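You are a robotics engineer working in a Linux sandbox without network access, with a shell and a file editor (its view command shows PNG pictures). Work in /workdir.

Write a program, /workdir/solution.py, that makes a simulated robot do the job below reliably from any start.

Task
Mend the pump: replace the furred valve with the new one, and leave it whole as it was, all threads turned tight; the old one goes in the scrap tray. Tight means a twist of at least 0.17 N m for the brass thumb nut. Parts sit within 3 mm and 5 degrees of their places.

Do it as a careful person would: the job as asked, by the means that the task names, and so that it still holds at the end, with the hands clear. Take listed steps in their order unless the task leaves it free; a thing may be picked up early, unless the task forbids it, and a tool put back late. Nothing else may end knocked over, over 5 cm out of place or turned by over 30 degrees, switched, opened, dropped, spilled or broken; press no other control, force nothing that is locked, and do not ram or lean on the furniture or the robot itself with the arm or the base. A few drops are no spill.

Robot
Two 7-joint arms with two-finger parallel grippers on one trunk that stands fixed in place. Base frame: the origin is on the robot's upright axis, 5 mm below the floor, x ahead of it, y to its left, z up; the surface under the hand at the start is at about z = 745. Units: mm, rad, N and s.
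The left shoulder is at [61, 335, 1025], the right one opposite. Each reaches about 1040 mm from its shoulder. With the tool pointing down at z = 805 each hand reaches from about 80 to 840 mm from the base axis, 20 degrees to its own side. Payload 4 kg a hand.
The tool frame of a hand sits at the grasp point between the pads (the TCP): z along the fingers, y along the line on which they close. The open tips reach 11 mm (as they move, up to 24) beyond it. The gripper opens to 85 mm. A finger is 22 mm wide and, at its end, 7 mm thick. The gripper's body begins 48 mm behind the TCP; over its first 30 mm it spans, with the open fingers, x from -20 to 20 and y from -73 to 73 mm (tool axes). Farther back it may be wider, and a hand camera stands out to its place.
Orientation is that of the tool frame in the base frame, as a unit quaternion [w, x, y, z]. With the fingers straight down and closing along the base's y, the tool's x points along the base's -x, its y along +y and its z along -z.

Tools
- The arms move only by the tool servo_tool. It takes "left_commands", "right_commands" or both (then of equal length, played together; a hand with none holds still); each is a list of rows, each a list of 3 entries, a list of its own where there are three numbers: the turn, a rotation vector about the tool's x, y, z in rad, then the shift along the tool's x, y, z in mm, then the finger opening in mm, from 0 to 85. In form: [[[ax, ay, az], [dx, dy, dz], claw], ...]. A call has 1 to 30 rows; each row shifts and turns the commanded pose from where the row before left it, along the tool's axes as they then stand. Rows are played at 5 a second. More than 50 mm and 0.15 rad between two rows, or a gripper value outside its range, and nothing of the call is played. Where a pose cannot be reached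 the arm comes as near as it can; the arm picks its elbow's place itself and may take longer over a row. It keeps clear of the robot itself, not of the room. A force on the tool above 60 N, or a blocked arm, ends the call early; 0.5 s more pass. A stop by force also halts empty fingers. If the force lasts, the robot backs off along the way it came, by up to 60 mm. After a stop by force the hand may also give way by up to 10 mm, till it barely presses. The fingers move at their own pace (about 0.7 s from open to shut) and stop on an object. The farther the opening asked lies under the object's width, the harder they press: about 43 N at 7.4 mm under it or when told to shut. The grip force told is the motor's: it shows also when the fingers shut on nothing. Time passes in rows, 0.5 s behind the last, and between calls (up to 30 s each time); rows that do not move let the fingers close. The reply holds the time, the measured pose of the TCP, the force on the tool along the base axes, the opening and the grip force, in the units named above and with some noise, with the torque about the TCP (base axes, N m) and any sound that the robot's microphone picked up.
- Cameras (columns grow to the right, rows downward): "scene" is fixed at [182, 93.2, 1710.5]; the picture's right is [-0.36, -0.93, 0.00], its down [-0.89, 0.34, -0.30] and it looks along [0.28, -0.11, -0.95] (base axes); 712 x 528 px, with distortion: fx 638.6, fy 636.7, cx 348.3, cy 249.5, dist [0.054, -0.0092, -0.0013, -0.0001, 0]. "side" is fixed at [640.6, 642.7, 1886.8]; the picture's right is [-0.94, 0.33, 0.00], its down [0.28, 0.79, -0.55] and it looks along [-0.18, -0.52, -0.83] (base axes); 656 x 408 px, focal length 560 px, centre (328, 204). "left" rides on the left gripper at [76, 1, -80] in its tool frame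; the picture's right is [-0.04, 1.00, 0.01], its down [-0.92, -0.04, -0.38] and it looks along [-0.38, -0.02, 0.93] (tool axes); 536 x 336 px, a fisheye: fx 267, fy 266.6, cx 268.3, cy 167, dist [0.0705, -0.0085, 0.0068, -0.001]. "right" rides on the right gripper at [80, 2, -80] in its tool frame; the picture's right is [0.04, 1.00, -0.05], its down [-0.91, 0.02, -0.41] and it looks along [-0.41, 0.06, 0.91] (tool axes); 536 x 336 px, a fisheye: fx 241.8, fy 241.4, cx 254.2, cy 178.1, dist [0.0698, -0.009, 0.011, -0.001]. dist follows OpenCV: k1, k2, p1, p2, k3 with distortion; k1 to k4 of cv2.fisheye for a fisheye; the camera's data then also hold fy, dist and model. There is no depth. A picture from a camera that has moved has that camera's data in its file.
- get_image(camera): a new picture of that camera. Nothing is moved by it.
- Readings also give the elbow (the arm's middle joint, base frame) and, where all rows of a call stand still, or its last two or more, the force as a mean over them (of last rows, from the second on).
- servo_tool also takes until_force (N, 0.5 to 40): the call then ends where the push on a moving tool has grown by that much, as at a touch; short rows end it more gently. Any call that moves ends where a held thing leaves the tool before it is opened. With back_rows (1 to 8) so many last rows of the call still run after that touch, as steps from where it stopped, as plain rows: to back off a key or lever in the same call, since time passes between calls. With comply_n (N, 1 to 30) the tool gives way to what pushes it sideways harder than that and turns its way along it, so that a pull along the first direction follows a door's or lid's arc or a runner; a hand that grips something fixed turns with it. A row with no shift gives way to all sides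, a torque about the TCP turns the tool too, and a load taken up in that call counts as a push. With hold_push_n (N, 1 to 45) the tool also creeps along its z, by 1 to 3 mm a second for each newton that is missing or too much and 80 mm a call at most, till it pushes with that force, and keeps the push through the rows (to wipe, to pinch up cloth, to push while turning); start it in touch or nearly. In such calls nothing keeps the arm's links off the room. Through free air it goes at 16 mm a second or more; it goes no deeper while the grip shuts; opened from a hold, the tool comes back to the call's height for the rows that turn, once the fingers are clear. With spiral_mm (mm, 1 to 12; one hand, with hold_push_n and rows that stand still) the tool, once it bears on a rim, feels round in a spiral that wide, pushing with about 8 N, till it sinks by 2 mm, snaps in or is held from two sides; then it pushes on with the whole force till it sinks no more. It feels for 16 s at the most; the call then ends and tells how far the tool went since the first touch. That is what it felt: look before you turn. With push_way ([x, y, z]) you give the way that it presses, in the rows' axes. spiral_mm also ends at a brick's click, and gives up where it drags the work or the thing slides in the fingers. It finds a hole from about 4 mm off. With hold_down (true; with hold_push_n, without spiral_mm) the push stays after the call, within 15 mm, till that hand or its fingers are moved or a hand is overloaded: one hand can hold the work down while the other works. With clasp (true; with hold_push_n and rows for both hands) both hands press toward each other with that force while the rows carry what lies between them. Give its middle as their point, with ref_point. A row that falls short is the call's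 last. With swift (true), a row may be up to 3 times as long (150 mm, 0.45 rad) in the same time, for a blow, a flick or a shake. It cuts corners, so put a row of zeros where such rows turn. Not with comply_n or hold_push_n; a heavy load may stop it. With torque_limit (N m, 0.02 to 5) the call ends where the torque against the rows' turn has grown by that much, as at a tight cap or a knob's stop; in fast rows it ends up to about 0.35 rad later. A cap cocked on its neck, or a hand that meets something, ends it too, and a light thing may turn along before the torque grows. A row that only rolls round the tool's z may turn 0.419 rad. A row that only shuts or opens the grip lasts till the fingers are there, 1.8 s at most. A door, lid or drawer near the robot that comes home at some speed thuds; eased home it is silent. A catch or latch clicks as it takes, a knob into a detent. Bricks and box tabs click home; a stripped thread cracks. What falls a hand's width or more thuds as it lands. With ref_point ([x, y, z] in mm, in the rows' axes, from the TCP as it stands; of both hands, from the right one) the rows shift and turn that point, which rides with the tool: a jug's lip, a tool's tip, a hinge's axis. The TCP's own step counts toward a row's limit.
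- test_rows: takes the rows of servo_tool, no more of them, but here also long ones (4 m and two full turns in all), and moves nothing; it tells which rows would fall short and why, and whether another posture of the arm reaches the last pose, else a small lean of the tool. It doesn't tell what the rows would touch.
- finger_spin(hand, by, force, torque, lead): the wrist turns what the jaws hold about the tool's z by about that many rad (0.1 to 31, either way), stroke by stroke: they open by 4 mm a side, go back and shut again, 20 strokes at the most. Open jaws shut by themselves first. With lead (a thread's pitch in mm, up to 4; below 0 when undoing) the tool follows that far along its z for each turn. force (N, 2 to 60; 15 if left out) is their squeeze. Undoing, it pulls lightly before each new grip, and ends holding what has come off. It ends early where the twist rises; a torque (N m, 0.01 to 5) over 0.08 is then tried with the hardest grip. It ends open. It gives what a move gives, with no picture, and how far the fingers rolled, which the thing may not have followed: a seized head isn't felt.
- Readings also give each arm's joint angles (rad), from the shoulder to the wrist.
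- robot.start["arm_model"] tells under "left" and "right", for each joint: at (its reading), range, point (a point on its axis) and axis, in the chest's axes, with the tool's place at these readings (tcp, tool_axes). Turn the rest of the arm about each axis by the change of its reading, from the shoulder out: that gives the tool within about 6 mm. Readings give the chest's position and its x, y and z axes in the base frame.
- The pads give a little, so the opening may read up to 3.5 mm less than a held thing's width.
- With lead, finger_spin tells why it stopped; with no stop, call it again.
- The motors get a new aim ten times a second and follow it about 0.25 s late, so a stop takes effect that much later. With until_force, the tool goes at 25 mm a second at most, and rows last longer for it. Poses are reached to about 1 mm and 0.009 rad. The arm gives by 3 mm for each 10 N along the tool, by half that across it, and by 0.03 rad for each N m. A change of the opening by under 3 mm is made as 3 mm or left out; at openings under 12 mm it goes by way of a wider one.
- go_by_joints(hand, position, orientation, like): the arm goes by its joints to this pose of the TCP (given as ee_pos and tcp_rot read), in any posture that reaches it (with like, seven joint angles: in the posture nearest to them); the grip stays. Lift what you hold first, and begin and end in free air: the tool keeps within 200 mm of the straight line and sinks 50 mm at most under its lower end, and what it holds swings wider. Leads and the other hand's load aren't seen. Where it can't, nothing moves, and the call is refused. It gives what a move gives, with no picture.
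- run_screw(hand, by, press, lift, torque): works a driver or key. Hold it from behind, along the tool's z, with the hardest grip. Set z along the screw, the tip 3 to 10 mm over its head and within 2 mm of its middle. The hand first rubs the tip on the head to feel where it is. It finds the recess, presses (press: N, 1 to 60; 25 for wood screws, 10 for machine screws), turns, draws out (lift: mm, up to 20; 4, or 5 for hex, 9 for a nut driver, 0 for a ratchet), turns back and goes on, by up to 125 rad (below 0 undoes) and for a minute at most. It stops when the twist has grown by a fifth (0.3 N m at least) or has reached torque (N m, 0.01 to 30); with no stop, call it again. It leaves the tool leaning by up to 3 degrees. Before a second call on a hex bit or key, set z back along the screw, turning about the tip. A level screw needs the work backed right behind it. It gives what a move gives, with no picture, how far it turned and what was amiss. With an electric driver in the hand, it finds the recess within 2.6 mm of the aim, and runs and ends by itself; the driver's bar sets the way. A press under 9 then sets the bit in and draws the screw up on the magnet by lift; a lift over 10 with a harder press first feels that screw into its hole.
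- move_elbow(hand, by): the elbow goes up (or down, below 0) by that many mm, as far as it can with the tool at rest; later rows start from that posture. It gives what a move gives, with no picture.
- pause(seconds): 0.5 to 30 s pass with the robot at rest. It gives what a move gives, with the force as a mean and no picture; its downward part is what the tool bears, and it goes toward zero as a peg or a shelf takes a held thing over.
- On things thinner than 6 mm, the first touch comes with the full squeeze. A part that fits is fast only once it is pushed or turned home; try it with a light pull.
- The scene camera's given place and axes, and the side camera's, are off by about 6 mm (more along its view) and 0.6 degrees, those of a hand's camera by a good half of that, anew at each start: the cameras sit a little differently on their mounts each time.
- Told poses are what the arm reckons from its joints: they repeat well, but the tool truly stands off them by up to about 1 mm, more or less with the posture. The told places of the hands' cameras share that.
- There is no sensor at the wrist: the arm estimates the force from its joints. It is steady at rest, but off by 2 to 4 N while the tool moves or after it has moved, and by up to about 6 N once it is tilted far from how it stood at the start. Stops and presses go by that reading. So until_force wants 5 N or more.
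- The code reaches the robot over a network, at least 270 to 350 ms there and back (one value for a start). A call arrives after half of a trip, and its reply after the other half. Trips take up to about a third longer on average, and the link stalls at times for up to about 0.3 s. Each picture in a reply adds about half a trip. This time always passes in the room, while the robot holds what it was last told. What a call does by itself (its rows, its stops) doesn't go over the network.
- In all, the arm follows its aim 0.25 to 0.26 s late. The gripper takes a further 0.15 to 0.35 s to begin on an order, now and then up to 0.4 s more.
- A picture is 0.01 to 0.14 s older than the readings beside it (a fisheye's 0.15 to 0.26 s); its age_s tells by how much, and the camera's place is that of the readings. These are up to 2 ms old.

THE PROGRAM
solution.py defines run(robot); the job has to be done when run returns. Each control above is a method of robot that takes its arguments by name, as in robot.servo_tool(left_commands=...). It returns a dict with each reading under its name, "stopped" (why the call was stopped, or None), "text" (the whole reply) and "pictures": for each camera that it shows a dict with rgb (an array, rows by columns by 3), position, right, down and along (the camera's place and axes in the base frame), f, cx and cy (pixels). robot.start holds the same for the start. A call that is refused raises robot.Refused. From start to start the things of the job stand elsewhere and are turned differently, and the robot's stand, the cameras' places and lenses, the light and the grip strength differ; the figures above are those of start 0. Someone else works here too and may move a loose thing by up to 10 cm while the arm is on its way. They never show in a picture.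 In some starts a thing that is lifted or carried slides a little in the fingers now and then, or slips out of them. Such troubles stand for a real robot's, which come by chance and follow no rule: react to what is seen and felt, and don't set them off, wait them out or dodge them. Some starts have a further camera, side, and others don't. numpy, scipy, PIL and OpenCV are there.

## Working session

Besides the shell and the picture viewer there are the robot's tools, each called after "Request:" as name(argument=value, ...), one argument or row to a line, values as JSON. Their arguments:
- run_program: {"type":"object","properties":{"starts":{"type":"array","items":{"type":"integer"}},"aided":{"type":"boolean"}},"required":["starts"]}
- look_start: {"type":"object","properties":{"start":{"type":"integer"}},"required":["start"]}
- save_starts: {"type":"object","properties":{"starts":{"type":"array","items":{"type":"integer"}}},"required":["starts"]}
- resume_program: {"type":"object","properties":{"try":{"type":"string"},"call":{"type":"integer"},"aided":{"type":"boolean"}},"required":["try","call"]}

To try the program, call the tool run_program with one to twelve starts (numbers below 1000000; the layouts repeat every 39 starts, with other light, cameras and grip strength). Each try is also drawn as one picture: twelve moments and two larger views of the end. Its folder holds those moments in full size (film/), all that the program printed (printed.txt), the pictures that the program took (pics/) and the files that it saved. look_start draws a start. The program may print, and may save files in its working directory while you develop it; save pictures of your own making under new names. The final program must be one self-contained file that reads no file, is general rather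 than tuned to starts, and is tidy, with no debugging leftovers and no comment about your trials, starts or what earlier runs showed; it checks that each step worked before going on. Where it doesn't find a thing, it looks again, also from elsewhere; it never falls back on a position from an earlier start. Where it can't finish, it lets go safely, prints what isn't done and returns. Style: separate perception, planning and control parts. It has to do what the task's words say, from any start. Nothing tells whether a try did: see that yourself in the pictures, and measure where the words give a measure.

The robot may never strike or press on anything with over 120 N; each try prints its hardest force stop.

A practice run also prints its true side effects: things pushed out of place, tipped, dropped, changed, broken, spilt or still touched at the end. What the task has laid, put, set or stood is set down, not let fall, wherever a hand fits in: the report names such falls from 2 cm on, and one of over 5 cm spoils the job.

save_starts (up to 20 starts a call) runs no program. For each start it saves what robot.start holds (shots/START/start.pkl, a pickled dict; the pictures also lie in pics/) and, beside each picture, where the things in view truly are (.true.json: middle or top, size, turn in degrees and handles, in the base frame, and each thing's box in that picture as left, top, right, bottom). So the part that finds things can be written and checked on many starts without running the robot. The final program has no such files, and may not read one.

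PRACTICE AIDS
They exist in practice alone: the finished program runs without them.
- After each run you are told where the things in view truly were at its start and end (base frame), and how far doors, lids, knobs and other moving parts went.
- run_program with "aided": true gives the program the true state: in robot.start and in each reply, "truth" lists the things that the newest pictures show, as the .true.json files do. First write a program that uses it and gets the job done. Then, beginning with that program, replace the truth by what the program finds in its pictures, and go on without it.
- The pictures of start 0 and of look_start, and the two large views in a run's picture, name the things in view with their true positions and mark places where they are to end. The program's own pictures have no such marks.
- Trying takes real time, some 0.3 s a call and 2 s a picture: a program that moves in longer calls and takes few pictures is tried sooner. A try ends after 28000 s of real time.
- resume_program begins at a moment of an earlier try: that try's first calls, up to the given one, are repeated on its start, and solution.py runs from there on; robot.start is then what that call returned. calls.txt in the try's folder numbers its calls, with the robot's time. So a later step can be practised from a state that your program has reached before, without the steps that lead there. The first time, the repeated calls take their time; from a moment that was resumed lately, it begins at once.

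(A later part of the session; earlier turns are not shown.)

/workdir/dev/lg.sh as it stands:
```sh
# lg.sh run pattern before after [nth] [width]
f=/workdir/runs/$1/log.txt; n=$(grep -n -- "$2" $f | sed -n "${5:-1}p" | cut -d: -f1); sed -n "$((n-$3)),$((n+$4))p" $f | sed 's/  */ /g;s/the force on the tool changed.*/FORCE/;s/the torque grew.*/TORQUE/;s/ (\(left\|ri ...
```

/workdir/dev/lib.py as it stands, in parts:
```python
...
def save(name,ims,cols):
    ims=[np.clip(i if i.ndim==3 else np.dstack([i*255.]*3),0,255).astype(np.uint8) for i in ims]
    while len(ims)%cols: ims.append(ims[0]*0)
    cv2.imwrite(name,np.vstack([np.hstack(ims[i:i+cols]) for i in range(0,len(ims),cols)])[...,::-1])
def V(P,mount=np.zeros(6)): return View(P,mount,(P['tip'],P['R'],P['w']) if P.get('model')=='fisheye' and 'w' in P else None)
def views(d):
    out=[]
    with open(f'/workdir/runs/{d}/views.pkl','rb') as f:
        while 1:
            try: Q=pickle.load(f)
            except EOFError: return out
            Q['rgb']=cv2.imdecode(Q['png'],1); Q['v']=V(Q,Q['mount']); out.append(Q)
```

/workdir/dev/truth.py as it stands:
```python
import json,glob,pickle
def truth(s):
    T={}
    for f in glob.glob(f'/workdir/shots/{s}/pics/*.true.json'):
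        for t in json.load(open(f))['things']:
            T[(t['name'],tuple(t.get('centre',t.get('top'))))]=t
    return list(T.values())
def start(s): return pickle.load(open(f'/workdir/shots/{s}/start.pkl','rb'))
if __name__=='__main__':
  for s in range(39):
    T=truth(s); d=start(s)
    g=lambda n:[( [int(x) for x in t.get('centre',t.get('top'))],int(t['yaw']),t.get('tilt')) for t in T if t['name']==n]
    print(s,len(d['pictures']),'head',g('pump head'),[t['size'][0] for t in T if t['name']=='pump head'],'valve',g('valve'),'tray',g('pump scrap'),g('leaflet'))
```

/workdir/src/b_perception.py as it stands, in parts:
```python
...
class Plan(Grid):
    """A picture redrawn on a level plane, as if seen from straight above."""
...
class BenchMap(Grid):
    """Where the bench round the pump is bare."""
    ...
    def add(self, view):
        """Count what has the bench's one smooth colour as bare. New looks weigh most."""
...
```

View /workdir/dev/a.png

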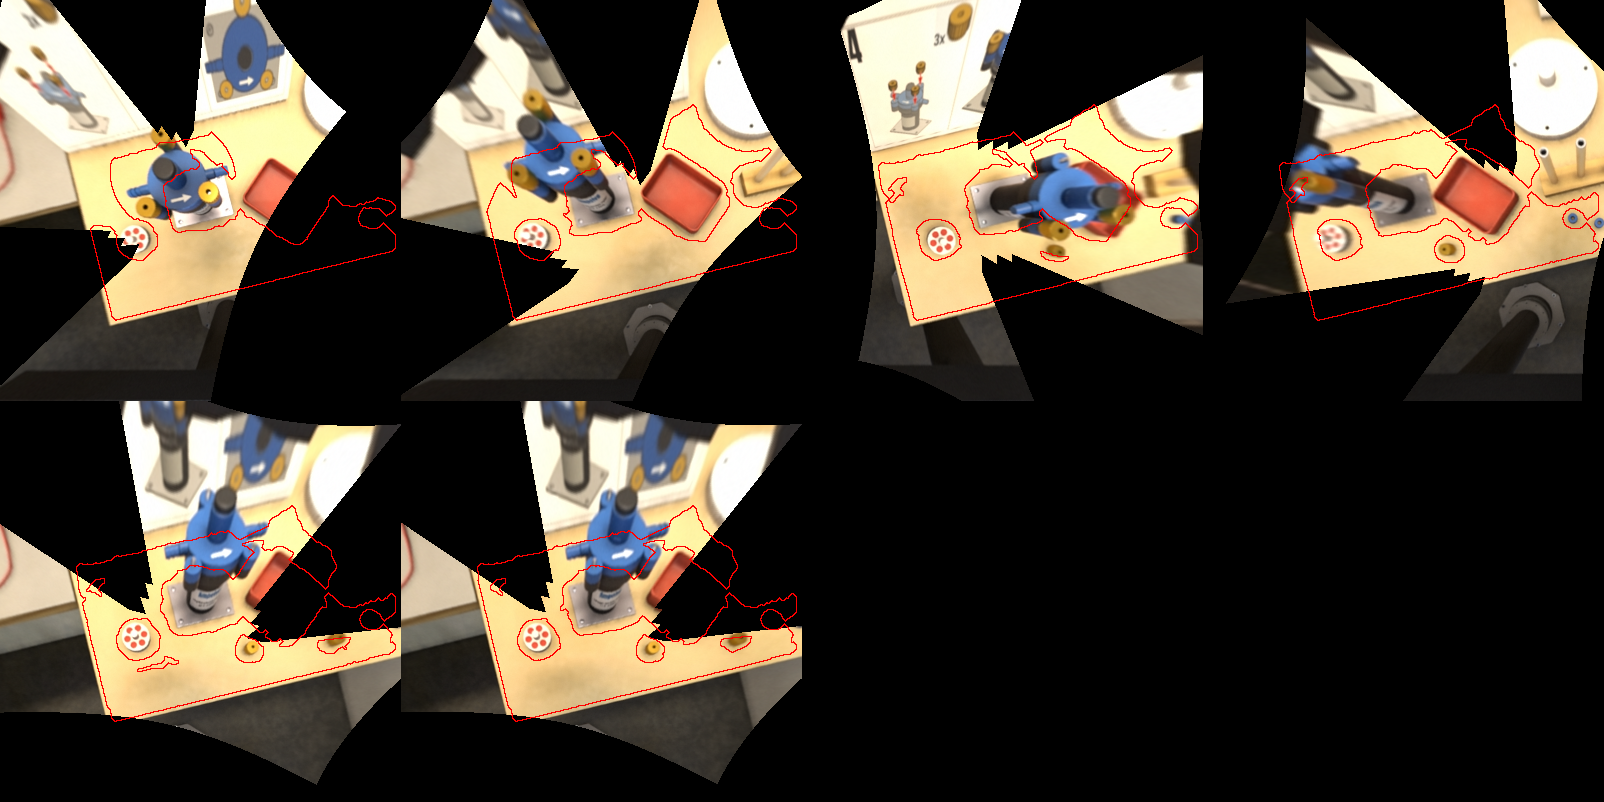

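```bash
cd /workdir && f=runs/031_start7825/log.txt; n=$(grep -n "thumb nut slipped" $f | tail -1 | cut -d: -f1); m=$(grep -n "falls short" $f | head -1 | cut -d: -f1); echo $n $m; sed -n "$((n-14)),$((m+3))p" $f | grep -v "unexplained\|> candidates\|candidates \[\]\|PIC" | sed 's/  */ /g;s/the force on the tool changed.*/FORCE/;s/ F \[[^]]*\] T [^ ]*//;s/ g [0-9.]*//' | cut -c1-135 | awk '{ if ($3=="." && p==".") {last=$0} else { if(last) print last; last=""; print }; p=$3 }' | head -120
```

```text
890 1396
 469 1219.7 > reach_for thumb nut -0.52 0.00
 470 1227.1 . r 30 [ 415.9 -352.2 897.5] y-72 l0.1 w 37.9 q [-0.9 1. -1.7 2. 1. 1.5 0.8]
 471 1230.5 . r 12 [ 409.2 -350.9 787.2] y-30 l0.1 w 37.9 q [-0.9 1.3 -1.7 2.1 1.3 1.5 1.4]
 472 1230.5 fit thumb nut 1 rays d [-0.9 1.3 -0. ] dyaw 0.0 [Pose([ 408.1 -349.3 730.3] yaw 0.1 tilt 0.0 s0.00) 0.02]
 472 1230.5 > seize thumb nut
 473 1232.5 . r 3 [ 408.2 -349.3 752.3] y-30 l0.0 w 37.9 q [-0.9 1.4 -1.6 2.1 1.4 1.5 1.3]
 473 1232.5 > approach [ 408.1 -349.3 732.3]
 474 1234.3 . r 5 [ 408.5 -349.5 732.4] y-30 l0.2 w 37.9 q [-0.9 1.4 -1.6 2.2 1.5 1.5 1.3]
 474 1234.3 < approach False
 475 1236.0 . r 1 [ 408.3 -349.7 732.6] y-30 l0.1 w 23.7 q [-0.9 1.4 -1.6 2.2 1.5 1.5 1.3]
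 476 1237.2 . r 2 [ 407.9 -349.6 737.3] y-30 l0.1 w 23.7 q [-0.9 1.4 -1.6 2.2 1.5 1.5 1.3]
 476 1237.2 > start_thread 2
 477 1239.1 . r 16 [ 407.6 -349.7 886. ] y-30 l0.1 w 0.0 q [-0.9 1.2 -1.8 2. 1.1 1.6 1.4] heard: thud stopped in row 6 (right hand): th
 477 1239.1 ! start_thread Trouble('the thumb nut slipped out of the fingers')
 477 1239.1 > fetch thumb nut [ 440.9 -112.7 850.7]
 477 1239.1 > locate thumb nut
 478 1241.0 . r 3 [ 407.8 -349.6 896.9] y-30 l0.1 w 85.5 q [-0.9 1.2 -1.9 2. 1.1 1.6 1.5]
 479 1241.0 < candidates [Pose([ 359.8 -462.7 730.3] yaw 0.0 tilt 0.0 s0.69) Pose([ 494.8 -392.7 730.3] yaw 0.0 tilt 0.0 s0.36) Pose([ 
 479 1241.0 > measure thumb nut Pose([ 359.8 -462.7 730.3] yaw 0.0 tilt 0.0 s0.69)
 480 1248.8 . r 30 [ 332.1 -433.5 897.5] y116 l0.0 w 85.3 q [-1.3 0.4 -1.2 2.1 0.4 0.9 -1.3]
 481 1250.8 . r 6 [ 316.5 -449.6 897.8] y73 l0.1 w 85.3 q [-1.3 0.3 -1. 2.2 0.3 0.9 -1.7]
 482 1250.8 > measure thumb nut Pose([ 494.8 -392.7 730.3] yaw 0.0 tilt 0.0 s0.36)
 483 1253.2 . r 5 [ 450.3 -395.6 897.2] y94 l0.3 w 85.3 q [-0.8 0.5 -1. 1.8 0.5 1. -1.9]
 484 1253.2 > measure thumb nut Pose([ 495.8 -392.7 730.3] yaw 0.0 tilt 0.0 s0.36)
 485 1254.8 . r 1 [ 451.1 -396. 897.5] y94 l0.4 w 85.3 q [-0.8 0.5 -1. 1.8 0.5 1. -1.8]
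 487 1257.7 . r 8 [ 407.4 -349.6 957.1] y42 l0.1 w 85.3 q [-0.7 0.3 -0.8 1.9 0.2 1.1 -2.6]
 488 1257.7 < candidates [Pose([ 354.5 -433.8 730.3] yaw 0.0 tilt 0.0 s0.58) Pose([ 379.5 -488.8 730.3] yaw 0.0 tilt 0.0 s0.54)]
 488 1257.7 > measure thumb nut Pose([ 354.5 -433.8 730.3] yaw 0.0 tilt 0.0 s0.58)
 489 1260.6 . r 5 [ 311.6 -419.5 896.9] y71 l0.1 w 85.3 q [-1.2 0.2 -0.9 2.2 0.2 0.8 -1.8]
 490 1260.6 > measure thumb nut Pose([ 379.5 -488.8 730.3] yaw 0.0 tilt 0.0 s0.54)
 491 1262.6 . r 2 [ 335.5 -478.8 897.3] y77 l0.2 w 85.3 q [-1.2 0.3 -0.9 2.1 0.3 0.9 -1.6]
 493 1265.5 . r 8 [ 408.1 -349.2 957.6] y132 l0.3 w 85.3 q [-0.9 0.4 -1.2 1.9 0.4 1.2 -1.2]
 494 1265.5 < candidates [Pose([ 328.7 -434.9 730.3] yaw 0.0 tilt 0.0 s0.70) Pose([ 353.7 -488.9 730.3] yaw 0.0 tilt 0.0 s0.62) Pose([ 
 494 1265.5 > measure thumb nut Pose([ 328.7 -434.9 730.3] yaw 0.0 tilt 0.0 s0.70)
 495 1269.1 . r 9 [ 287.2 -417.8 897.1] y68 l0.1 w 85.3 q [-1.3 0.1 -0.9 2.3 0.1 0.8 -1.7]
 496 1269.1 > measure thumb nut Pose([ 353.7 -488.9 730.3] yaw 0.0 tilt 0.0 s0.62)
 497 1270.8 . r 2 [ 310.2 -476.9 897.3] y74 l0.3 w 85.3 q [-1.3 0.2 -0.9 2.1 0.2 0.9 -1.6]
 498 1270.8 > measure thumb nut Pose([ 352.7 -488.9 730.3] yaw 0.0 tilt 0.0 s0.62)
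 499 1272.4 . r 1 [ 309.8 -476.5 897.4] y74 l0.2 w 85.3 q [-1.3 0.2 -0.9 2.1 0.2 0.9 -1.6]
 501 1278.0 . r 21 [ 408.3 -349.6 957.9] y-139 l0.0 w 85.3 q [-1. 0.6 -1.5 1.9 0.7 1.3 0. ]
 502 1278.0 < candidates [Pose([ 331. -460.9 730.3] yaw 0.0 tilt 0.0 s0.47) Pose([ 294. -430.9 730.3] yaw 0.0 tilt 0.0 s0.39) Pose([ 35
 502 1278.0 > measure thumb nut Pose([ 331. -460.9 730.3] yaw 0.0 tilt 0.0 s0.47)
 503 1284.1 . r 22 [ 288.7 -445.5 897.8] y69 l0.1 w 85.3 q [-1.3 0.1 -0.9 2.2 0.2 0.8 -1.6]
 504 1284.1 > measure thumb nut Pose([ 294. -430.9 730.3] yaw 0.0 tilt 0.0 s0.39)
 505 1286.0 . r 2 [ 254.1 -410.2 897.1] y63 l0.2 w 85.3 q [-1.4 -0. -0.9 2.3 -0. 0.8 -1.6]
 506 1286.0 > measure thumb nut Pose([ 356. -513.9 730.3] yaw 0.0 tilt 0.0 s0.53)
 507 1288.3 . r 4 [ 312.2 -503. 897.2] y75 l0.3 w 85.3 q [-1.4 0.3 -0.9 2.1 0.3 0.9 -1.6]
 510 1297.4 . r 4 [ 407.5 -349.9 957.6] y-49 l0.0 w 85.3 q [-1. 1. -1.9 1.9 0.9 1.6 1.3]
 511 1297.4 < candidates [Pose([ 355.7 -459.1 730.3] yaw 0.0 tilt 0.0 s0.65) Pose([ 379.7 -512.1 730.3] yaw 0.0 tilt 0.0 s0.56)]
 511 1297.4 > measure thumb nut Pose([ 355.7 -459.1 730.3] yaw 0.0 tilt 0.0 s0.65)
 512 1305.1 . r 30 [ 323.7 -434.3 904.1] y101 l0.2 w 85.3 q [-1.3 0.2 -1.1 2.2 0.3 0.9 -1.3]
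 513 1306.8 . r 4 [ 312.7 -445.7 897.5] y73 l0.1 w 85.3 q [-1.3 0.2 -0.9 2.2 0.2 0.8 -1.7]
 514 1306.8 > measure thumb nut Pose([ 379.7 -512.1 730.3] yaw 0.0 tilt 0.0 s0.56)
 515 1308.5 . r 2 [ 335.7 -503. 897. ] y78 l0.3 w 85.3 q [-1.3 0.3 -0.9 2. 0.3 0.9 -1.6]
 519 1315.8 . r 13 [ 364.5 -268. 957.6] y147 l0.0 w 85.3 q [-0.9 0.4 -1.4 2. 0.4 1.2 -1.3]
 520 1315.8 < candidates [Pose([ 338.7 -457.7 730.3] yaw 0.0 tilt 0.0 s0.52) Pose([ 293.7 -430.7 730.3] yaw 0.0 tilt 0.0 s0.36)]
 520 1315.8 > measure thumb nut Pose([ 338.7 -457.7 730.3] yaw 0.0 tilt 0.0 s0.52)
 521 1319.8 . r 11 [ 295.8 -443. 896.9] y70 l0.4 w 85.3 q [-1.5 0.2 -1.1 2.2 0.2 0.8 -1.8]
 522 1319.8 > measure thumb nut Pose([ 293.7 -430.7 730.3] yaw 0.0 tilt 0.0 s0.36)
 523 1321.6 . r 2 [ 253.5 -410.1 897.1] y63 l0.2 w 85.3 q [-1.7 -0.1 -1.2 2.3 -0.1 0.8 -1.5]
 529 1335.4 . r 7 [ 584.4 -268.3 956.7] y-39 l0.6 w 85.3 q [-0.5 1. -1.5 1.2 1. 1.7 1.7]
 530 1335.4 < candidates [Pose([ 294.4 -429.8 730.3] yaw 0.0 tilt 0.0 s0.49) Pose([ 314.4 -474.8 730.3] yaw 0.0 tilt 0.0 s0.37) Pose([ 
 530 1335.4 > measure thumb nut Pose([ 314.4 -474.8 730.3] yaw 0.0 tilt 0.0 s0.37)
 531 1343.2 . r 30 [ 324.2 -426.5 907.1] y110 l0.3 w 85.3 q [-1.2 0.2 -1. 2.2 0.2 0.9 -1.1]
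 532 1345.2 . r 6 [ 272.2 -457.4 896.7] y68 l0.5 w 85.3 q [-1.3 0.1 -0.8 2.3 0.1 0.8 -1.5]
 533 1345.2 > measure thumb nut Pose([ 313.4 -474.8 730.3] yaw 0.0 tilt 0.0 s0.37)
 534 1346.8 . r 1 [ 271.1 -457.6 897. ] y68 l0.4 w 85.3 q [-1.3 0.1 -0.8 2.3 0.1 0.8 -1.5]
 538 1357.2 . r 13 [ 583.9 -268. 956.5] y142 l0.3 w 85.3 q [-0.4 0.7 -0.9 1.3 0.6 1.4 -1.2]
 539 1357.2 < candidates [Pose([ 497.4 -392.7 730.3] yaw 0.0 tilt 0.0 s0.38)]
 540 1361.6 . r 13 [ 585. -267.8 957.3] y52 l0.1 w 85.3 q [-0.2 0.6 -0.6 1.3 0.3 1.3 -2.6]
 541 1361.6 < candidates [Pose([ 756.3 -546. 730.3] yaw 0.0 tilt 0.0 s0.38) Pose([ 775.3 -517. 730.3] yaw 0.0 tilt 0.0 s0.38)]
 541 1361.6 > measure thumb nut Pose([ 756.3 -546. 730.3] yaw 0.0 tilt 0.0 s0.38)
 542 1365.5 . r 10 [ 718.2 -569.2 897.6] y121 l0.1 w 85.3 q [-0.4 1.2 -0.7 0.2 0.7 1.8 -0.8]
 543 1365.5 > measure thumb nut Pose([ 775.3 -517. 730.3] yaw 0.0 tilt 0.0 s0.38)
 544 1367.1 . r 1 [ 738.2 -542.6 897.2] y124 l1.4 w 85.3 q [-0.3 1.2 -0.7 0.2 0.7 1.7 -0.7]
 560 1402.7 . r 13 [583.8 113.1 956. ] y86 l0.8 w 85.3 q [ 0.6 1.2 -1.2 0.2 1.2 1.9 -2.5]
 561 1402.7 > stand_up thumb nut [View View View View]
 561 1402.7 > toppled_pose thumb nut [View View View View]
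 562 1421.9 . r 16 [ 317.8 -374.4 896.8] y63 l0.5 w 85.3 q [-1.2 0.2 -1.2 2.2 0.3 0.9 -2.2]
 563 1421.9 < toppled_pose Pose([ 286.2 -436.6 730.3] yaw -151.8 tilt 0.0 s0.94)
 563 1421.9 > roll_over thumb nut Pose([ 286.2 -436.6 730.3] yaw -151.8 tilt 0.0 s0.94) [0.5 3.6]
 563 1421.9 > choose_spot thumb nut
 564 1424.5 . r 5 [ 428.8 -276. 896.5] y77 l0.2 w 85.3 q [-0.6 0.5 -1. 1.9 0.5 1. -2.5]
 566 1426.7 . r 3 [ 411. -352.2 897.2] y77 l0.2 w 85.3 q [-0.9 0.5 -1.1 2. 0.5 1. -2.3]
 567 1426.7 > reach_for thumb nut -2.65 0.50
 568 1434.1 . r 25 [ 309.7 -425.6 784. ] y-152 l28.6 w 37.9 q [-0.8 1.2 -1.3 2. 1. 1.6 -0.5]
 569 1436.1 . r 2 [ 309.4 -424.6 783.7] y-152 l28.6 w 37.9 q [-0.8 1.2 -1.3 2. 1. 1.6 -0.5]
 569 1436.1 > seize thumb nut
 570 1437.4 . r 2 [ 299.7 -429.6 763.4] y-152 l28.6 w 37.9 q [-0.8 1.2 -1.2 2.1 1.1 1.5 -0.6]
 570 1437.4 > approach [ 286.2 -436.6 735.6]
 571 1438.7 . r 7 [ 299.7 -430.2 762.2] y-152 l28.5 w 37.9 q [-0.8 1.2 -1.2 2.1 1.1 1.5 -0.6] stopped in row 2 (right hand): FORCE
 572 1440.0 . r 7 [ 299.6 -430. 762.3] y-152 l28.5 w 37.9 q [-0.8 1.2 -1.2 2.1 1.1 1.5 -0.6] stopped in row 2 (right hand): FORCE
 572 1440.0 < approach True
 573 1441.0 . r 1 [ 299.5 -429.8 764.5] y-152 l28.6 w 37.9 q [-0.8 1.2 -1.2 2.1 1.1 1.5 -0.6]
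 574 1442.2 . r 2 [ 309.6 -424.5 784. ] y-152 l28.6 w 37.9 q [-0.8 1.1 -1.3 2. 1. 1.5 -0.5]
 574 1442.2 ! seize Trouble('the fingers missed the thumb nut')
 574 1442.2 ! roll_over Trouble('the fingers missed the thumb nut')
 574 1442.2 ! stand_up Trouble('the fingers missed the thumb nut')
 574 1442.2 ! locate Trouble('the fingers missed the thumb nut')
 574 1442.2 ! fetch Trouble('the fingers missed the thumb nut')
 574 1442.2 > fetch thumb nut [ 440.9 -112.7 850.7]
 574 1442.2 > locate thumb nut
 575 1444.9 . r 9 [ 286.2 -436.8 897.7] y-152 l0.3 w 85.3 q [-1.5 1. -1.9 2.2 0.9 1.4 -0.3]
 576 1444.9 < candidates [Pose([ 357.1 -436.8 730.3] yaw 0.0 tilt 0.0 s0.55) Pose([ 384.1 -494.8 730.3] yaw 0.0 tilt 0.0 s0.67) Pose([ 
 576 1444.9 > measure thumb nut Pose([ 357.1 -436.8 730.3] yaw 0.0 tilt 0.0 s0.55)
 577 1450.5 . r 20 [ 314.9 -422.7 896.8] y72 l0.2 w 85.3 q [-1.4 0.3 -1.3 2.2 0.4 0.9 -2. ]
 578 1450.5 > measure thumb nut Pose([ 384.1 -494.8 730.3] yaw 0.0 tilt 0.0 s0.67)
 579 1453.1 . r 2 [ 340. -484.2 896.9] y77 l0.0 w 85.3 q [-1.4 0.5 -1.2 2.1 0.5 1. -1.9]
 580 1453.1 > measure thumb nut Pose([ 410.1 -552.8 730.3] yaw 0.0 tilt 0.0 s0.69)
 581 1454.8 . r 2 [ 365.4 -546.2 897.7] y82 l0.2 w 85.3 q [-1.4 0.6 -1.2 1.9 0.6 1.1 -1.7]
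 583 1458.2 . r 9 [ 286.2 -436.2 957.6] y20 l0.1 w 85.3 q [-1.8 -0.1 -1.2 2.1 -0.1 1.1 -2.1]
 584 1458.2 < candidates [Pose([ 388.3 -418.8 730.3] yaw 0.0 tilt 0.0 s0.64) Pose([ 388.3 -417.8 730.3] yaw 0.0 tilt 0.0 s0.64) Pose([ 
 584 1458.2 > measure thumb nut Pose([ 388.3 -418.8 730.3] yaw 0.0 tilt 0.0 s0.64)
 585 1462.3 . r 8 [ 344.5 -408.9 896.8] y76 l0.3 w 85.3 q [-1.3 0.4 -1.3 2.1 0.5 1. -2.1]
 586 1462.3 > measure thumb nut Pose([ 388.3 -417.8 730.3] yaw 0.0 tilt 0.0 s0.64)
 587 1463.8 . r 1 [ 344. -407.4 897.7] y76 l0.3 w 85.3 q [-1.3 0.4 -1.3 2.1 0.5 1. -2.1]
 588 1463.8 > measure thumb nut Pose([ 389.3 -418.8 730.3] yaw 0.0 tilt 0.0 s0.64)
 589 1465.4 . r 1 [ 345.4 -407.9 897.9] y76 l0.3 w 85.3 q [-1.3 0.4 -1.3 2.1 0.5 1. -2.1]
 591 1467.8 . r 5 [ 286. -437.3 957.4] y110 l0.3 w 85.3 q [-1.8 0.5 -1.9 2.1 0.5 1.2 -1.5]
 592 1467.8 < candidates [Pose([ 364.4 -408. 730.3] yaw 0.0 tilt 0.0 s0.61) Pose([ 389.4 -462. 730.3] yaw 0.0 tilt 0.0 s0.69) Pose([ 41
```

```bash
cd /workdir && f=runs/031_start7825/log.txt; sed -n "1384,1402p" $f | grep -v "unexplained\|> candidates\|candidates \[\]" | sed 's/  */ /g;s/the force on the tool changed.*/FORCE/;s/ g [0-9.]*//' | cut -c1-230; grep -B6 "reach_for Trouble\|seize Trouble('the right" $f | grep "> reach_for\|Trouble\| r 2 " | sed 's/  */ /g' | cut -c1-150 | head -30; grep "> set_down\|< measure Pose" $f | head -20 | sed 's/  */ /g'
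```

```text
 662 1625.9 . r 16 [ 318.5 -374.4 896.7] y62 l0.4 F [ 0.7 -0.6 0. ] T 0.13 w 85.3 q [-1.2 0.2 -1.2 2.2 0.3 0.9 -2.2]
 663 1625.9 PIC 212 toppled_pose []
 663 1625.9 < toppled_pose Pose([ 285.7 -436.1 730.3] yaw -150.9 tilt 0.0 s0.94)
 663 1625.9 > roll_over thumb nut Pose([ 285.7 -436.1 730.3] yaw -150.9 tilt 0.0 s0.94) [-2.6 0.5]
 663 1625.9 > choose_spot thumb nut
 664 1628.8 . r 3 [ 410.3 -352.2 898. ] y77 l0.3 F [0.3 0.3 1.4] T 0.05 w 85.3 q [-0.9 0.5 -1.1 2. 0.5 1. -2.3]
 665 1628.8 PIC 213 choose_spot []
 665 1628.8 > reach_for thumb nut -5.78 0.50
 666 1633.2 . r 14 [ 263.4 -450.5 840.7] y29 l28.7 F [0.9 1.3 1.5] T -0.08 w 37.7 q [-2.2 0.7 -1.3 2.5 0.4 0.4 -2. ] right hand out of reach, approached as far as the arm can: row 12 (row 12: joint 4 at its end (1 is at the sho
 667 1634.5 . r 2 [ 263.3 -450.6 840.7] y29 l28.7 F [1. 1.4 1.4] T -0.08 w 37.7 q [-2.2 0.7 -1.3 2.5 0.4 0.4 -2. ]
 668 1635.9 . r 3 [ 263.3 -450.6 840.5] y29 l14.2 F [1.3 1.4 1.7] T -0.08 w 37.7 q [-1.9 0.4 -1.2 2.5 0.3 0.4 -2.2]
 668 1635.9 ! reach_for Trouble('the right arm falls short of its aim')
 668 1635.9 ! roll_over Trouble('the right arm falls short of its aim')
 668 1635.9 ! stand_up Trouble('the right arm falls short of its aim')
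 668 1635.9 ! locate Trouble('the right arm falls short of its aim')
 668 1635.9 ! fetch Trouble('the right arm falls short of its aim')
 668 1635.9 > fetch thumb nut [ 440.9 -112.7 850.7]
 668 1635.9 > locate thumb nut
 665 1628.8 > reach_for thumb nut -5.78 0.50
 667 1634.5 . r 2 [ 263.3 -450.6 840.7] y29 l28.7 F [1. 1.4 1.4] T -0.08 w 37.7 g 0.0 q [-2.2 0.7 -1.3 2.5 0.4 0.4 -2. ]
 668 1635.9 ! reach_for Trouble('the right arm falls short of its aim')
 761 1824.7 > reach_for thumb nut -5.76 0.50
 763 1830.2 . r 2 [ 263.4 -450.7 835. ] y30 l28.6 F [ 1.4 -0.7 2.5] T 0.09 w 37.9 g 0.1 q [-2.1 0.6 -1.2 2.5 0.3 0.4 -1.9]
 764 1831.6 . r 2 [ 263.2 -450.8 834.5] y30 l14.2 F [0.9 0.3 0.2] T -0.02 w 37.9 g 0.0 q [-1.8 0.4 -1.1 2.5 0.2 0.4 -2.1]
 764 1831.6 ! reach_for Trouble('the right arm falls short of its aim')
 861 2023.8 > reach_for thumb nut -5.74 0.50
 863 2030.2 . r 2 [ 264.4 -450.9 829.1] y31 l28.5 F [1.4 0. 1.9] T -0.13 w 37.2 g 0.1 q [-2.1 0.8 -1.3 2.5 0.6 0.4 -2.3]
 864 2031.6 . r 2 [ 263.7 -450.5 829.1] y31 l14.4 F [ 1.8 -0.6 1.8] T 0.05 w 37.2 g 0.0 q [-1.8 0.5 -1.2 2.5 0.6 0.4 -2.5]
 864 2031.6 ! reach_for Trouble('the right arm falls short of its aim')
 959 2218.2 > reach_for thumb nut -5.77 0.50
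 961 2223.5 . r 2 [ 263.8 -449.6 840.7] y30 l28.6 F [0.1 1.1 2.3] T -0.05 w 37.7 g 0.0 q [-2.1 0.6 -1.2 2.5 0.1 0.4 -1.7]
 962 2224.9 . r 2 [ 264.1 -450. 840.8] y29 l14.2 F [ 1.3 -0.3 2.6] T -0.05 w 37.7 g 0.1 q [-1.8 0.3 -1.1 2.5 0.1 0.4 -1.9]
 962 2224.9 ! reach_for Trouble('the right arm falls short of its aim')
1057 2411.2 > reach_for thumb nut -5.78 0.50
1059 2417.5 . r 2 [ 263.4 -449.9 841.3] y29 l28.6 F [ 1.2 -0.9 2.3] T 0.04 w 37.9 g 0.0 q [-2.2 0.8 -1.5 2.5 0.7 0.5 -2.4]
1060 2418.9 . r 2 [ 262.8 -450.7 841.5] y29 l14.1 F [ 0.9 -1.1 0.9] T -0.01 w 37.9 g 0.1 q [-1.9 0.5 -1.4 2.5 0.6 0.5 -2.6]
1060 2418.9 ! reach_for Trouble('the right arm falls short of its aim')
1151 2599.0 > reach_for thumb nut -5.77 0.50
1153 2604.3 . r 2 [ 263.6 -450.2 840.7] y29 l28.8 F [ 0.2 -0.1 2.5] T -0.04 w 37.2 g 0.2 q [-2.2 0.6 -1.2 2.5 0.2 0.4 -1.8]
1154 2605.8 ! reach_for Trouble('the right arm falls short of its aim')
1243 2788.2 > reach_for thumb nut -5.76 0.50
1245 2793.5 . r 2 [ 263.1 -450. 838.3] y30 l28.6 F [1.2 0.1 0.7] T -0.05 w 37.7 g 0.1 q [-2.1 0.6 -1.2 2.5 0.1 0.4 -1.7]
1246 2794.7 . r 2 [ 262.7 -450.3 838.1] y30 l14.2 F [ 0.4 -0.8 1.4] T 0.02 w 37.7 g 0.2 q [-1.8 0.3 -1. 2.5 0.1 0.4 -1.9]
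1246 2794.7 ! reach_for Trouble('the right arm falls short of its aim')
1347 2995.9 > reach_for thumb nut -5.78 0.50
1349 3004.9 . r 2 [ 263.6 -451.2 840. ] y29 l28.8 F [0.5 0.2 1.4] T 0.08 w 37.9 g 0.0 q [-2.2 0.9 -1.5 2.5 0.9 0.5 -2.6]
1350 3006.3 ! reach_for Trouble('the right arm falls short of its aim')
 208 498.6 > set_down [ 370.5 -165.5 730.3]
 236 601.0 > set_down [430.5 50.5 730.3]
 267 715.7 > set_down [ 412.5 -351.5 730.3]
 275 731.6 < measure Pose([ 440.1 -113.1 843.3] yaw 0.0 tilt 0.0 s0.00)
 283 742.2 < measure Pose([ 440.4 -112.7 841.9] yaw 0.0 tilt 0.0 s0.00)
 289 753.9 > set_down [ 408.5 -349.5 730.3]
 299 781.2 > set_down [ 468.5 -241.5 730.3]
 309 801.9 > set_down [597.5 -86.5 734.3]
 319 819.4 < measure Pose([597.7 -86.7 733. ] yaw 34.6 tilt 2.2 s0.00)
 327 829.1 < measure Pose([528.9 55.1 729.2] yaw 8.8 tilt 2.7 s0.00)
 340 847.4 < measure Pose([622.6 33. 730.2] yaw 7.9 tilt 3.3 s0.00)
 354 871.6 < measure Pose([474.8 -77.4 816.7] yaw -5.6 tilt 1.9 s0.00)
 360 882.5 < measure Pose([ 470.3 -241.4 729.5] yaw 354.5 tilt 0.5 s0.00)
 378 917.8 < measure Pose([ 370.6 -166.3 731.1] yaw 0.0 tilt 0.0 s0.00)
 423 1065.0 < measure Pose([429.9 51.3 730. ] yaw 0.0 tilt 0.0 s0.00)
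 469 1219.7 < measure Pose([ 409. -350.6 730.4] yaw 0.0 tilt 0.0 s0.00)
1357 3019.3 < measure Pose([602.8 -86.6 745.6] yaw 28.9 tilt 6.9 s0.00)
```

```bash
cd /workdir/dev && cat > t6.py <<'E'
from lib import *
Q=views('031_start7825')
T=[q for q in Q if q['tag']=='toppled_pose']
pump=[q for q in Q if q['pump']][0]['pump']
B=BenchMap(pump['foot'])
S_=[q for q in Q if q['tag']=='survey'][-14:-7]
for q in S_: B.add(V(q,S_[-1]['mount']))
for q in [q for q in Q if q['tag']=='choose_spot'][:7]: B.add(q['v'])
v=T[0]['v']; p=Plan(v,B.centre,B.HALF,B.cell); im=p.rgb*p.seen[...,None]
im[(B.room>0)&(B.room<3)]=(255,0,0)
save('a.png',[np.hstack([T[0]['rgb'],T[1]['rgb'],cv2.resize(im[::-1,::-1],(336,336))])],1)
E
python3 t6.py
```

```text
(no output)
```

View /workdir/dev/a.png

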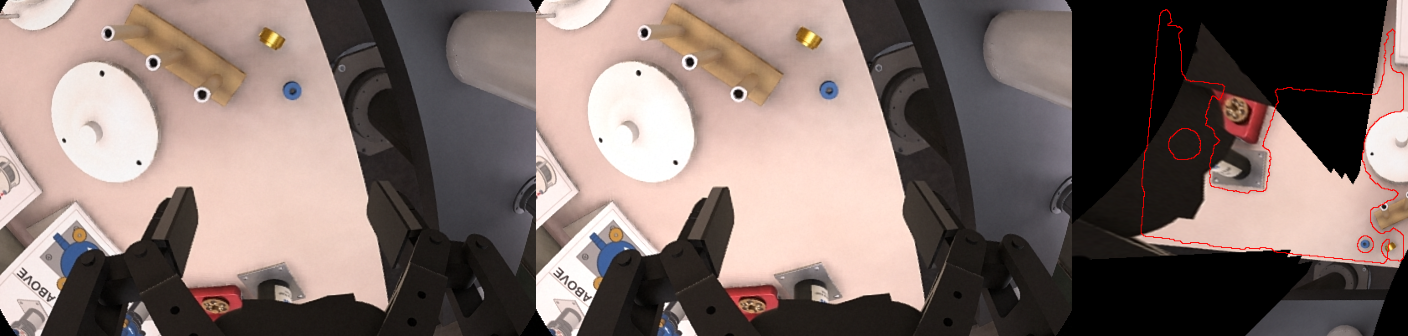

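```bash
cd /workdir && sh dev/lg.sh 031_start7823 "did not go home" 12 62 1 170 | grep -v "unexplained\|candidates" | cut -c1-140
```

```text
 230 658.0 . r 2 [ 548.9 -186.2 766.7] y-87 l0.1 F [-0.5 0.2 -0.3] T -0.03 w 26.7 g 45.1
 230 658.0 > insert 92.00 22.00 8
 231 661.5 . r 13 [498.2 -26.8 885.7] y-87 l0.1 F [-1.4 -1.1 2.4] T 0.06 w 26.7 g 44.7
 231 661.5 > check_hold
 232 661.5 PIC 45 check_hold []
 232 661.5 fit pump head 2 rays d [ 0.4 -0.4 -0.4] dyaw -2.7 [Pose([498.5 -27.1 866. ] yaw 30.2 tilt 5.4 s0.00) 0.15]
 232 661.5 > feel 855.29 3 8
 232 661.5 > approach [498.7 -27. 842.7] 1.50 8 15.60
 233 665.4 . r 30 [498.5 -27.1 876.5] y-87 l0.2 F [0.6 0.1 1.8] T 0.24 w 26.7 g 44.8 stopped in row 11: FORCE
 234 667.1 . r 23 [498.5 -27.1 876.8] y-87 l0.2 F [ 0.2 -0.6 1.9] T 0.27 w 26.7 g 44.8 stopped in row 5: FORCE
 234 667.1 < approach True
 234 667.1 < feel 21.51
 234 667.1 ! insert Trouble('the pump head did not go home')
 234 667.1 > park
 234 667.1 > set_down [ 549.3 -185.5 743.2]
 235 670.6 . r 13 [ 548.9 -185.7 798.3] y-87 l0.3 F [ 0.7 -0.3 0.7] T 0.12 w 26.7 g 44.6
 235 670.6 > approach [ 549.3 -185.5 773.5]
 236 672.5 . r 5 [ 549.6 -186.1 773.7] y-87 l0.3 F [ 0.4 -0.5 1.4] T 0.26 w 26.7 g 44.5
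 236 672.5 < approach False
 236 672.5 > feel 762.48 5
 236 672.5 > approach [ 549.3 -185.5 751.5] 1.50 5.00 16.00
 237 675.2 . r 15 [ 549.5 -185.7 765.4] y-87 l0.3 F [-0.9 -1.8 2. ] T 0.07 w 26.7 g 45.0 stopped in row 9: FORCE
 237 675.2 < approach True
 237 675.2 < feel 2.93
 238 676.7 . r 1 [ 549.5 -185.7 765.4] y-87 l0.2 F [-0.4 -1.5 1.5] T 0.07 w 37.0 g 0.1
 238 676.7 < set_down True
 238 676.7 > fetch pump head [498.7 -27. 880.6] 0.58
 238 676.7 > locate pump head
 239 679.9 . r 7 [ 549.4 -186. 910.3] y-87 l0.2 F [-0.7 0.1 1. ] T 0.01 w 85.1 g 0.0
 240 679.9 PIC 46 search []
 240 679.9 > measure pump head Pose([ 549.4 -185. 743.2] yaw 31.7 tilt 0.0 s0.50)
 241 687.9 . r 24 [ 506.5 -198.8 909.9] y108 l0.3 F [ 0.5 -1.3 1.5] T 0.18 w 85.1 g 0.0
 242 687.9 PIC 47 measure []
 243 690.0 . r 3 [ 592. -170.5 909.6] y108 l0.2 F [-0.5 -2.4 1. ] T 0.02 w 85.1 g 0.1
 244 690.0 PIC 48 measure []
 244 690.0 fit pump head 6 rays d [ 0.6 -0. -1.1] dyaw -0.5 [Pose([ 549.9 -185. 742.1] yaw 31.3 tilt 0.4 s0.00) 0.11]
 244 690.0 < measure Pose([ 549.9 -185. 742.1] yaw 31.3 tilt 0.4 s0.00)
 244 690.0 > pick_up pump head -1.55 0.00
 244 690.0 > reach_for pump head -1.55 0.00
 245 698.0 . r 28 [ 551.4 -186. 818.4] y-89 l0.3 F [ 0.4 -0.4 2.1] T 0.22 w 41.6 g 0.2
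 246 700.0 . r 2 [ 550.9 -184.9 818.2] y-89 l0.3 F [ 0.7 -1.2 2.8] T 0.16 w 41.6 g 0.0
 247 700.0 PIC 49 pick_up []
 247 700.0 fit pump head 3 rays d [-0.5 -0.9 -0.1] dyaw -0.1 [Pose([ 549.5 -185.9 743.1] yaw 31.2 tilt 0.5 s0.00) 0.28]
 247 700.0 > seize pump head
 248 701.9 . r 2 [ 549.4 -185.9 795.5] y-89 l0.2 F [1.3 1. 2.1] T 0.14 w 41.6 g 0.1
 248 701.9 > approach [ 549.5 -185.9 762.2]
 249 704.2 . r 7 [ 549.6 -186.3 762. ] y-89 l0.3 F [ 0.1 -2.1 1.4] T 0.18 w 41.6 g 0.0
 249 704.2 < approach False
 250 705.9 . r 1 [ 549.8 -186.3 762.4] y-89 l0.3 F [ 0.4 -2. 1.3] T 0.18 w 26.7 g 44.6
 251 707.1 . r 2 [ 549.9 -186.5 767.1] y-89 l0.3 F [ 0.2 -0.4 -0.2] T 0.12 w 26.7 g 45.0
 251 707.1 > insert 92.00 22.00 8
 252 710.6 . r 13 [498.7 -27.1 886.2] y-87 l0.2 F [ 0.4 -0.3 1.1] T 0.0 w 26.7 g 44.7
 252 710.6 > check_hold
 253 710.6 PIC 50 check_hold []
 253 710.6 fit pump head 2 rays d [ 0.1 -0.3 -0.4] dyaw 0.9 [Pose([498.8 -27.4 866.5] yaw 33.7 tilt 1.8 s0.00) 0.09]
 253 710.6 > feel 855.35 3 8
 253 710.6 > approach [498.7 -27. 842.7] 1.50 8 15.60
 254 717.3 . r 30 [499. -27.2 854.7] y-87 l0.2 F [ 1. -1.1 2. ] T -0.05 w 26.7 g 45.0 stopped in row 26: FORCE
 254 717.3 < approach True
 254 717.3 < feel -0.65
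 255 718.9 . r 1 [499. -27.3 854.6] y-87 l0.2 F [ 1.1 -1.2 1.6] T -0.04 w 37.0 g 0.1
 256 721.9 . r 6 [499. -27.1 886.9] y-87 l0.1 F [-1.3 0.5 2.6] T 0.06 w 0.0 g 36.3
 256 721.9 > feel 880.60 3
 256 721.9 > approach [498.7 -27. 871.6] 1.50 5.00 12.00
 257 724.6 . r 11 [499.3 -27.6 880. ] y-87 l0.1 F [-1.6 -0.8 3.4] T 0.02 w 0.0 g 35.7 stopped in row 9: FORCE
 257 724.6 < approach True
 257 724.6 < feel -0.60
 257 724.6 < attempt True
 257 724.6 > attempt free_hand fit_nut{'index': 0}
 257 724.6 > fetch thumb nut [539.3 -0.7 864. ]
 257 724.6 > locate thumb nut
```

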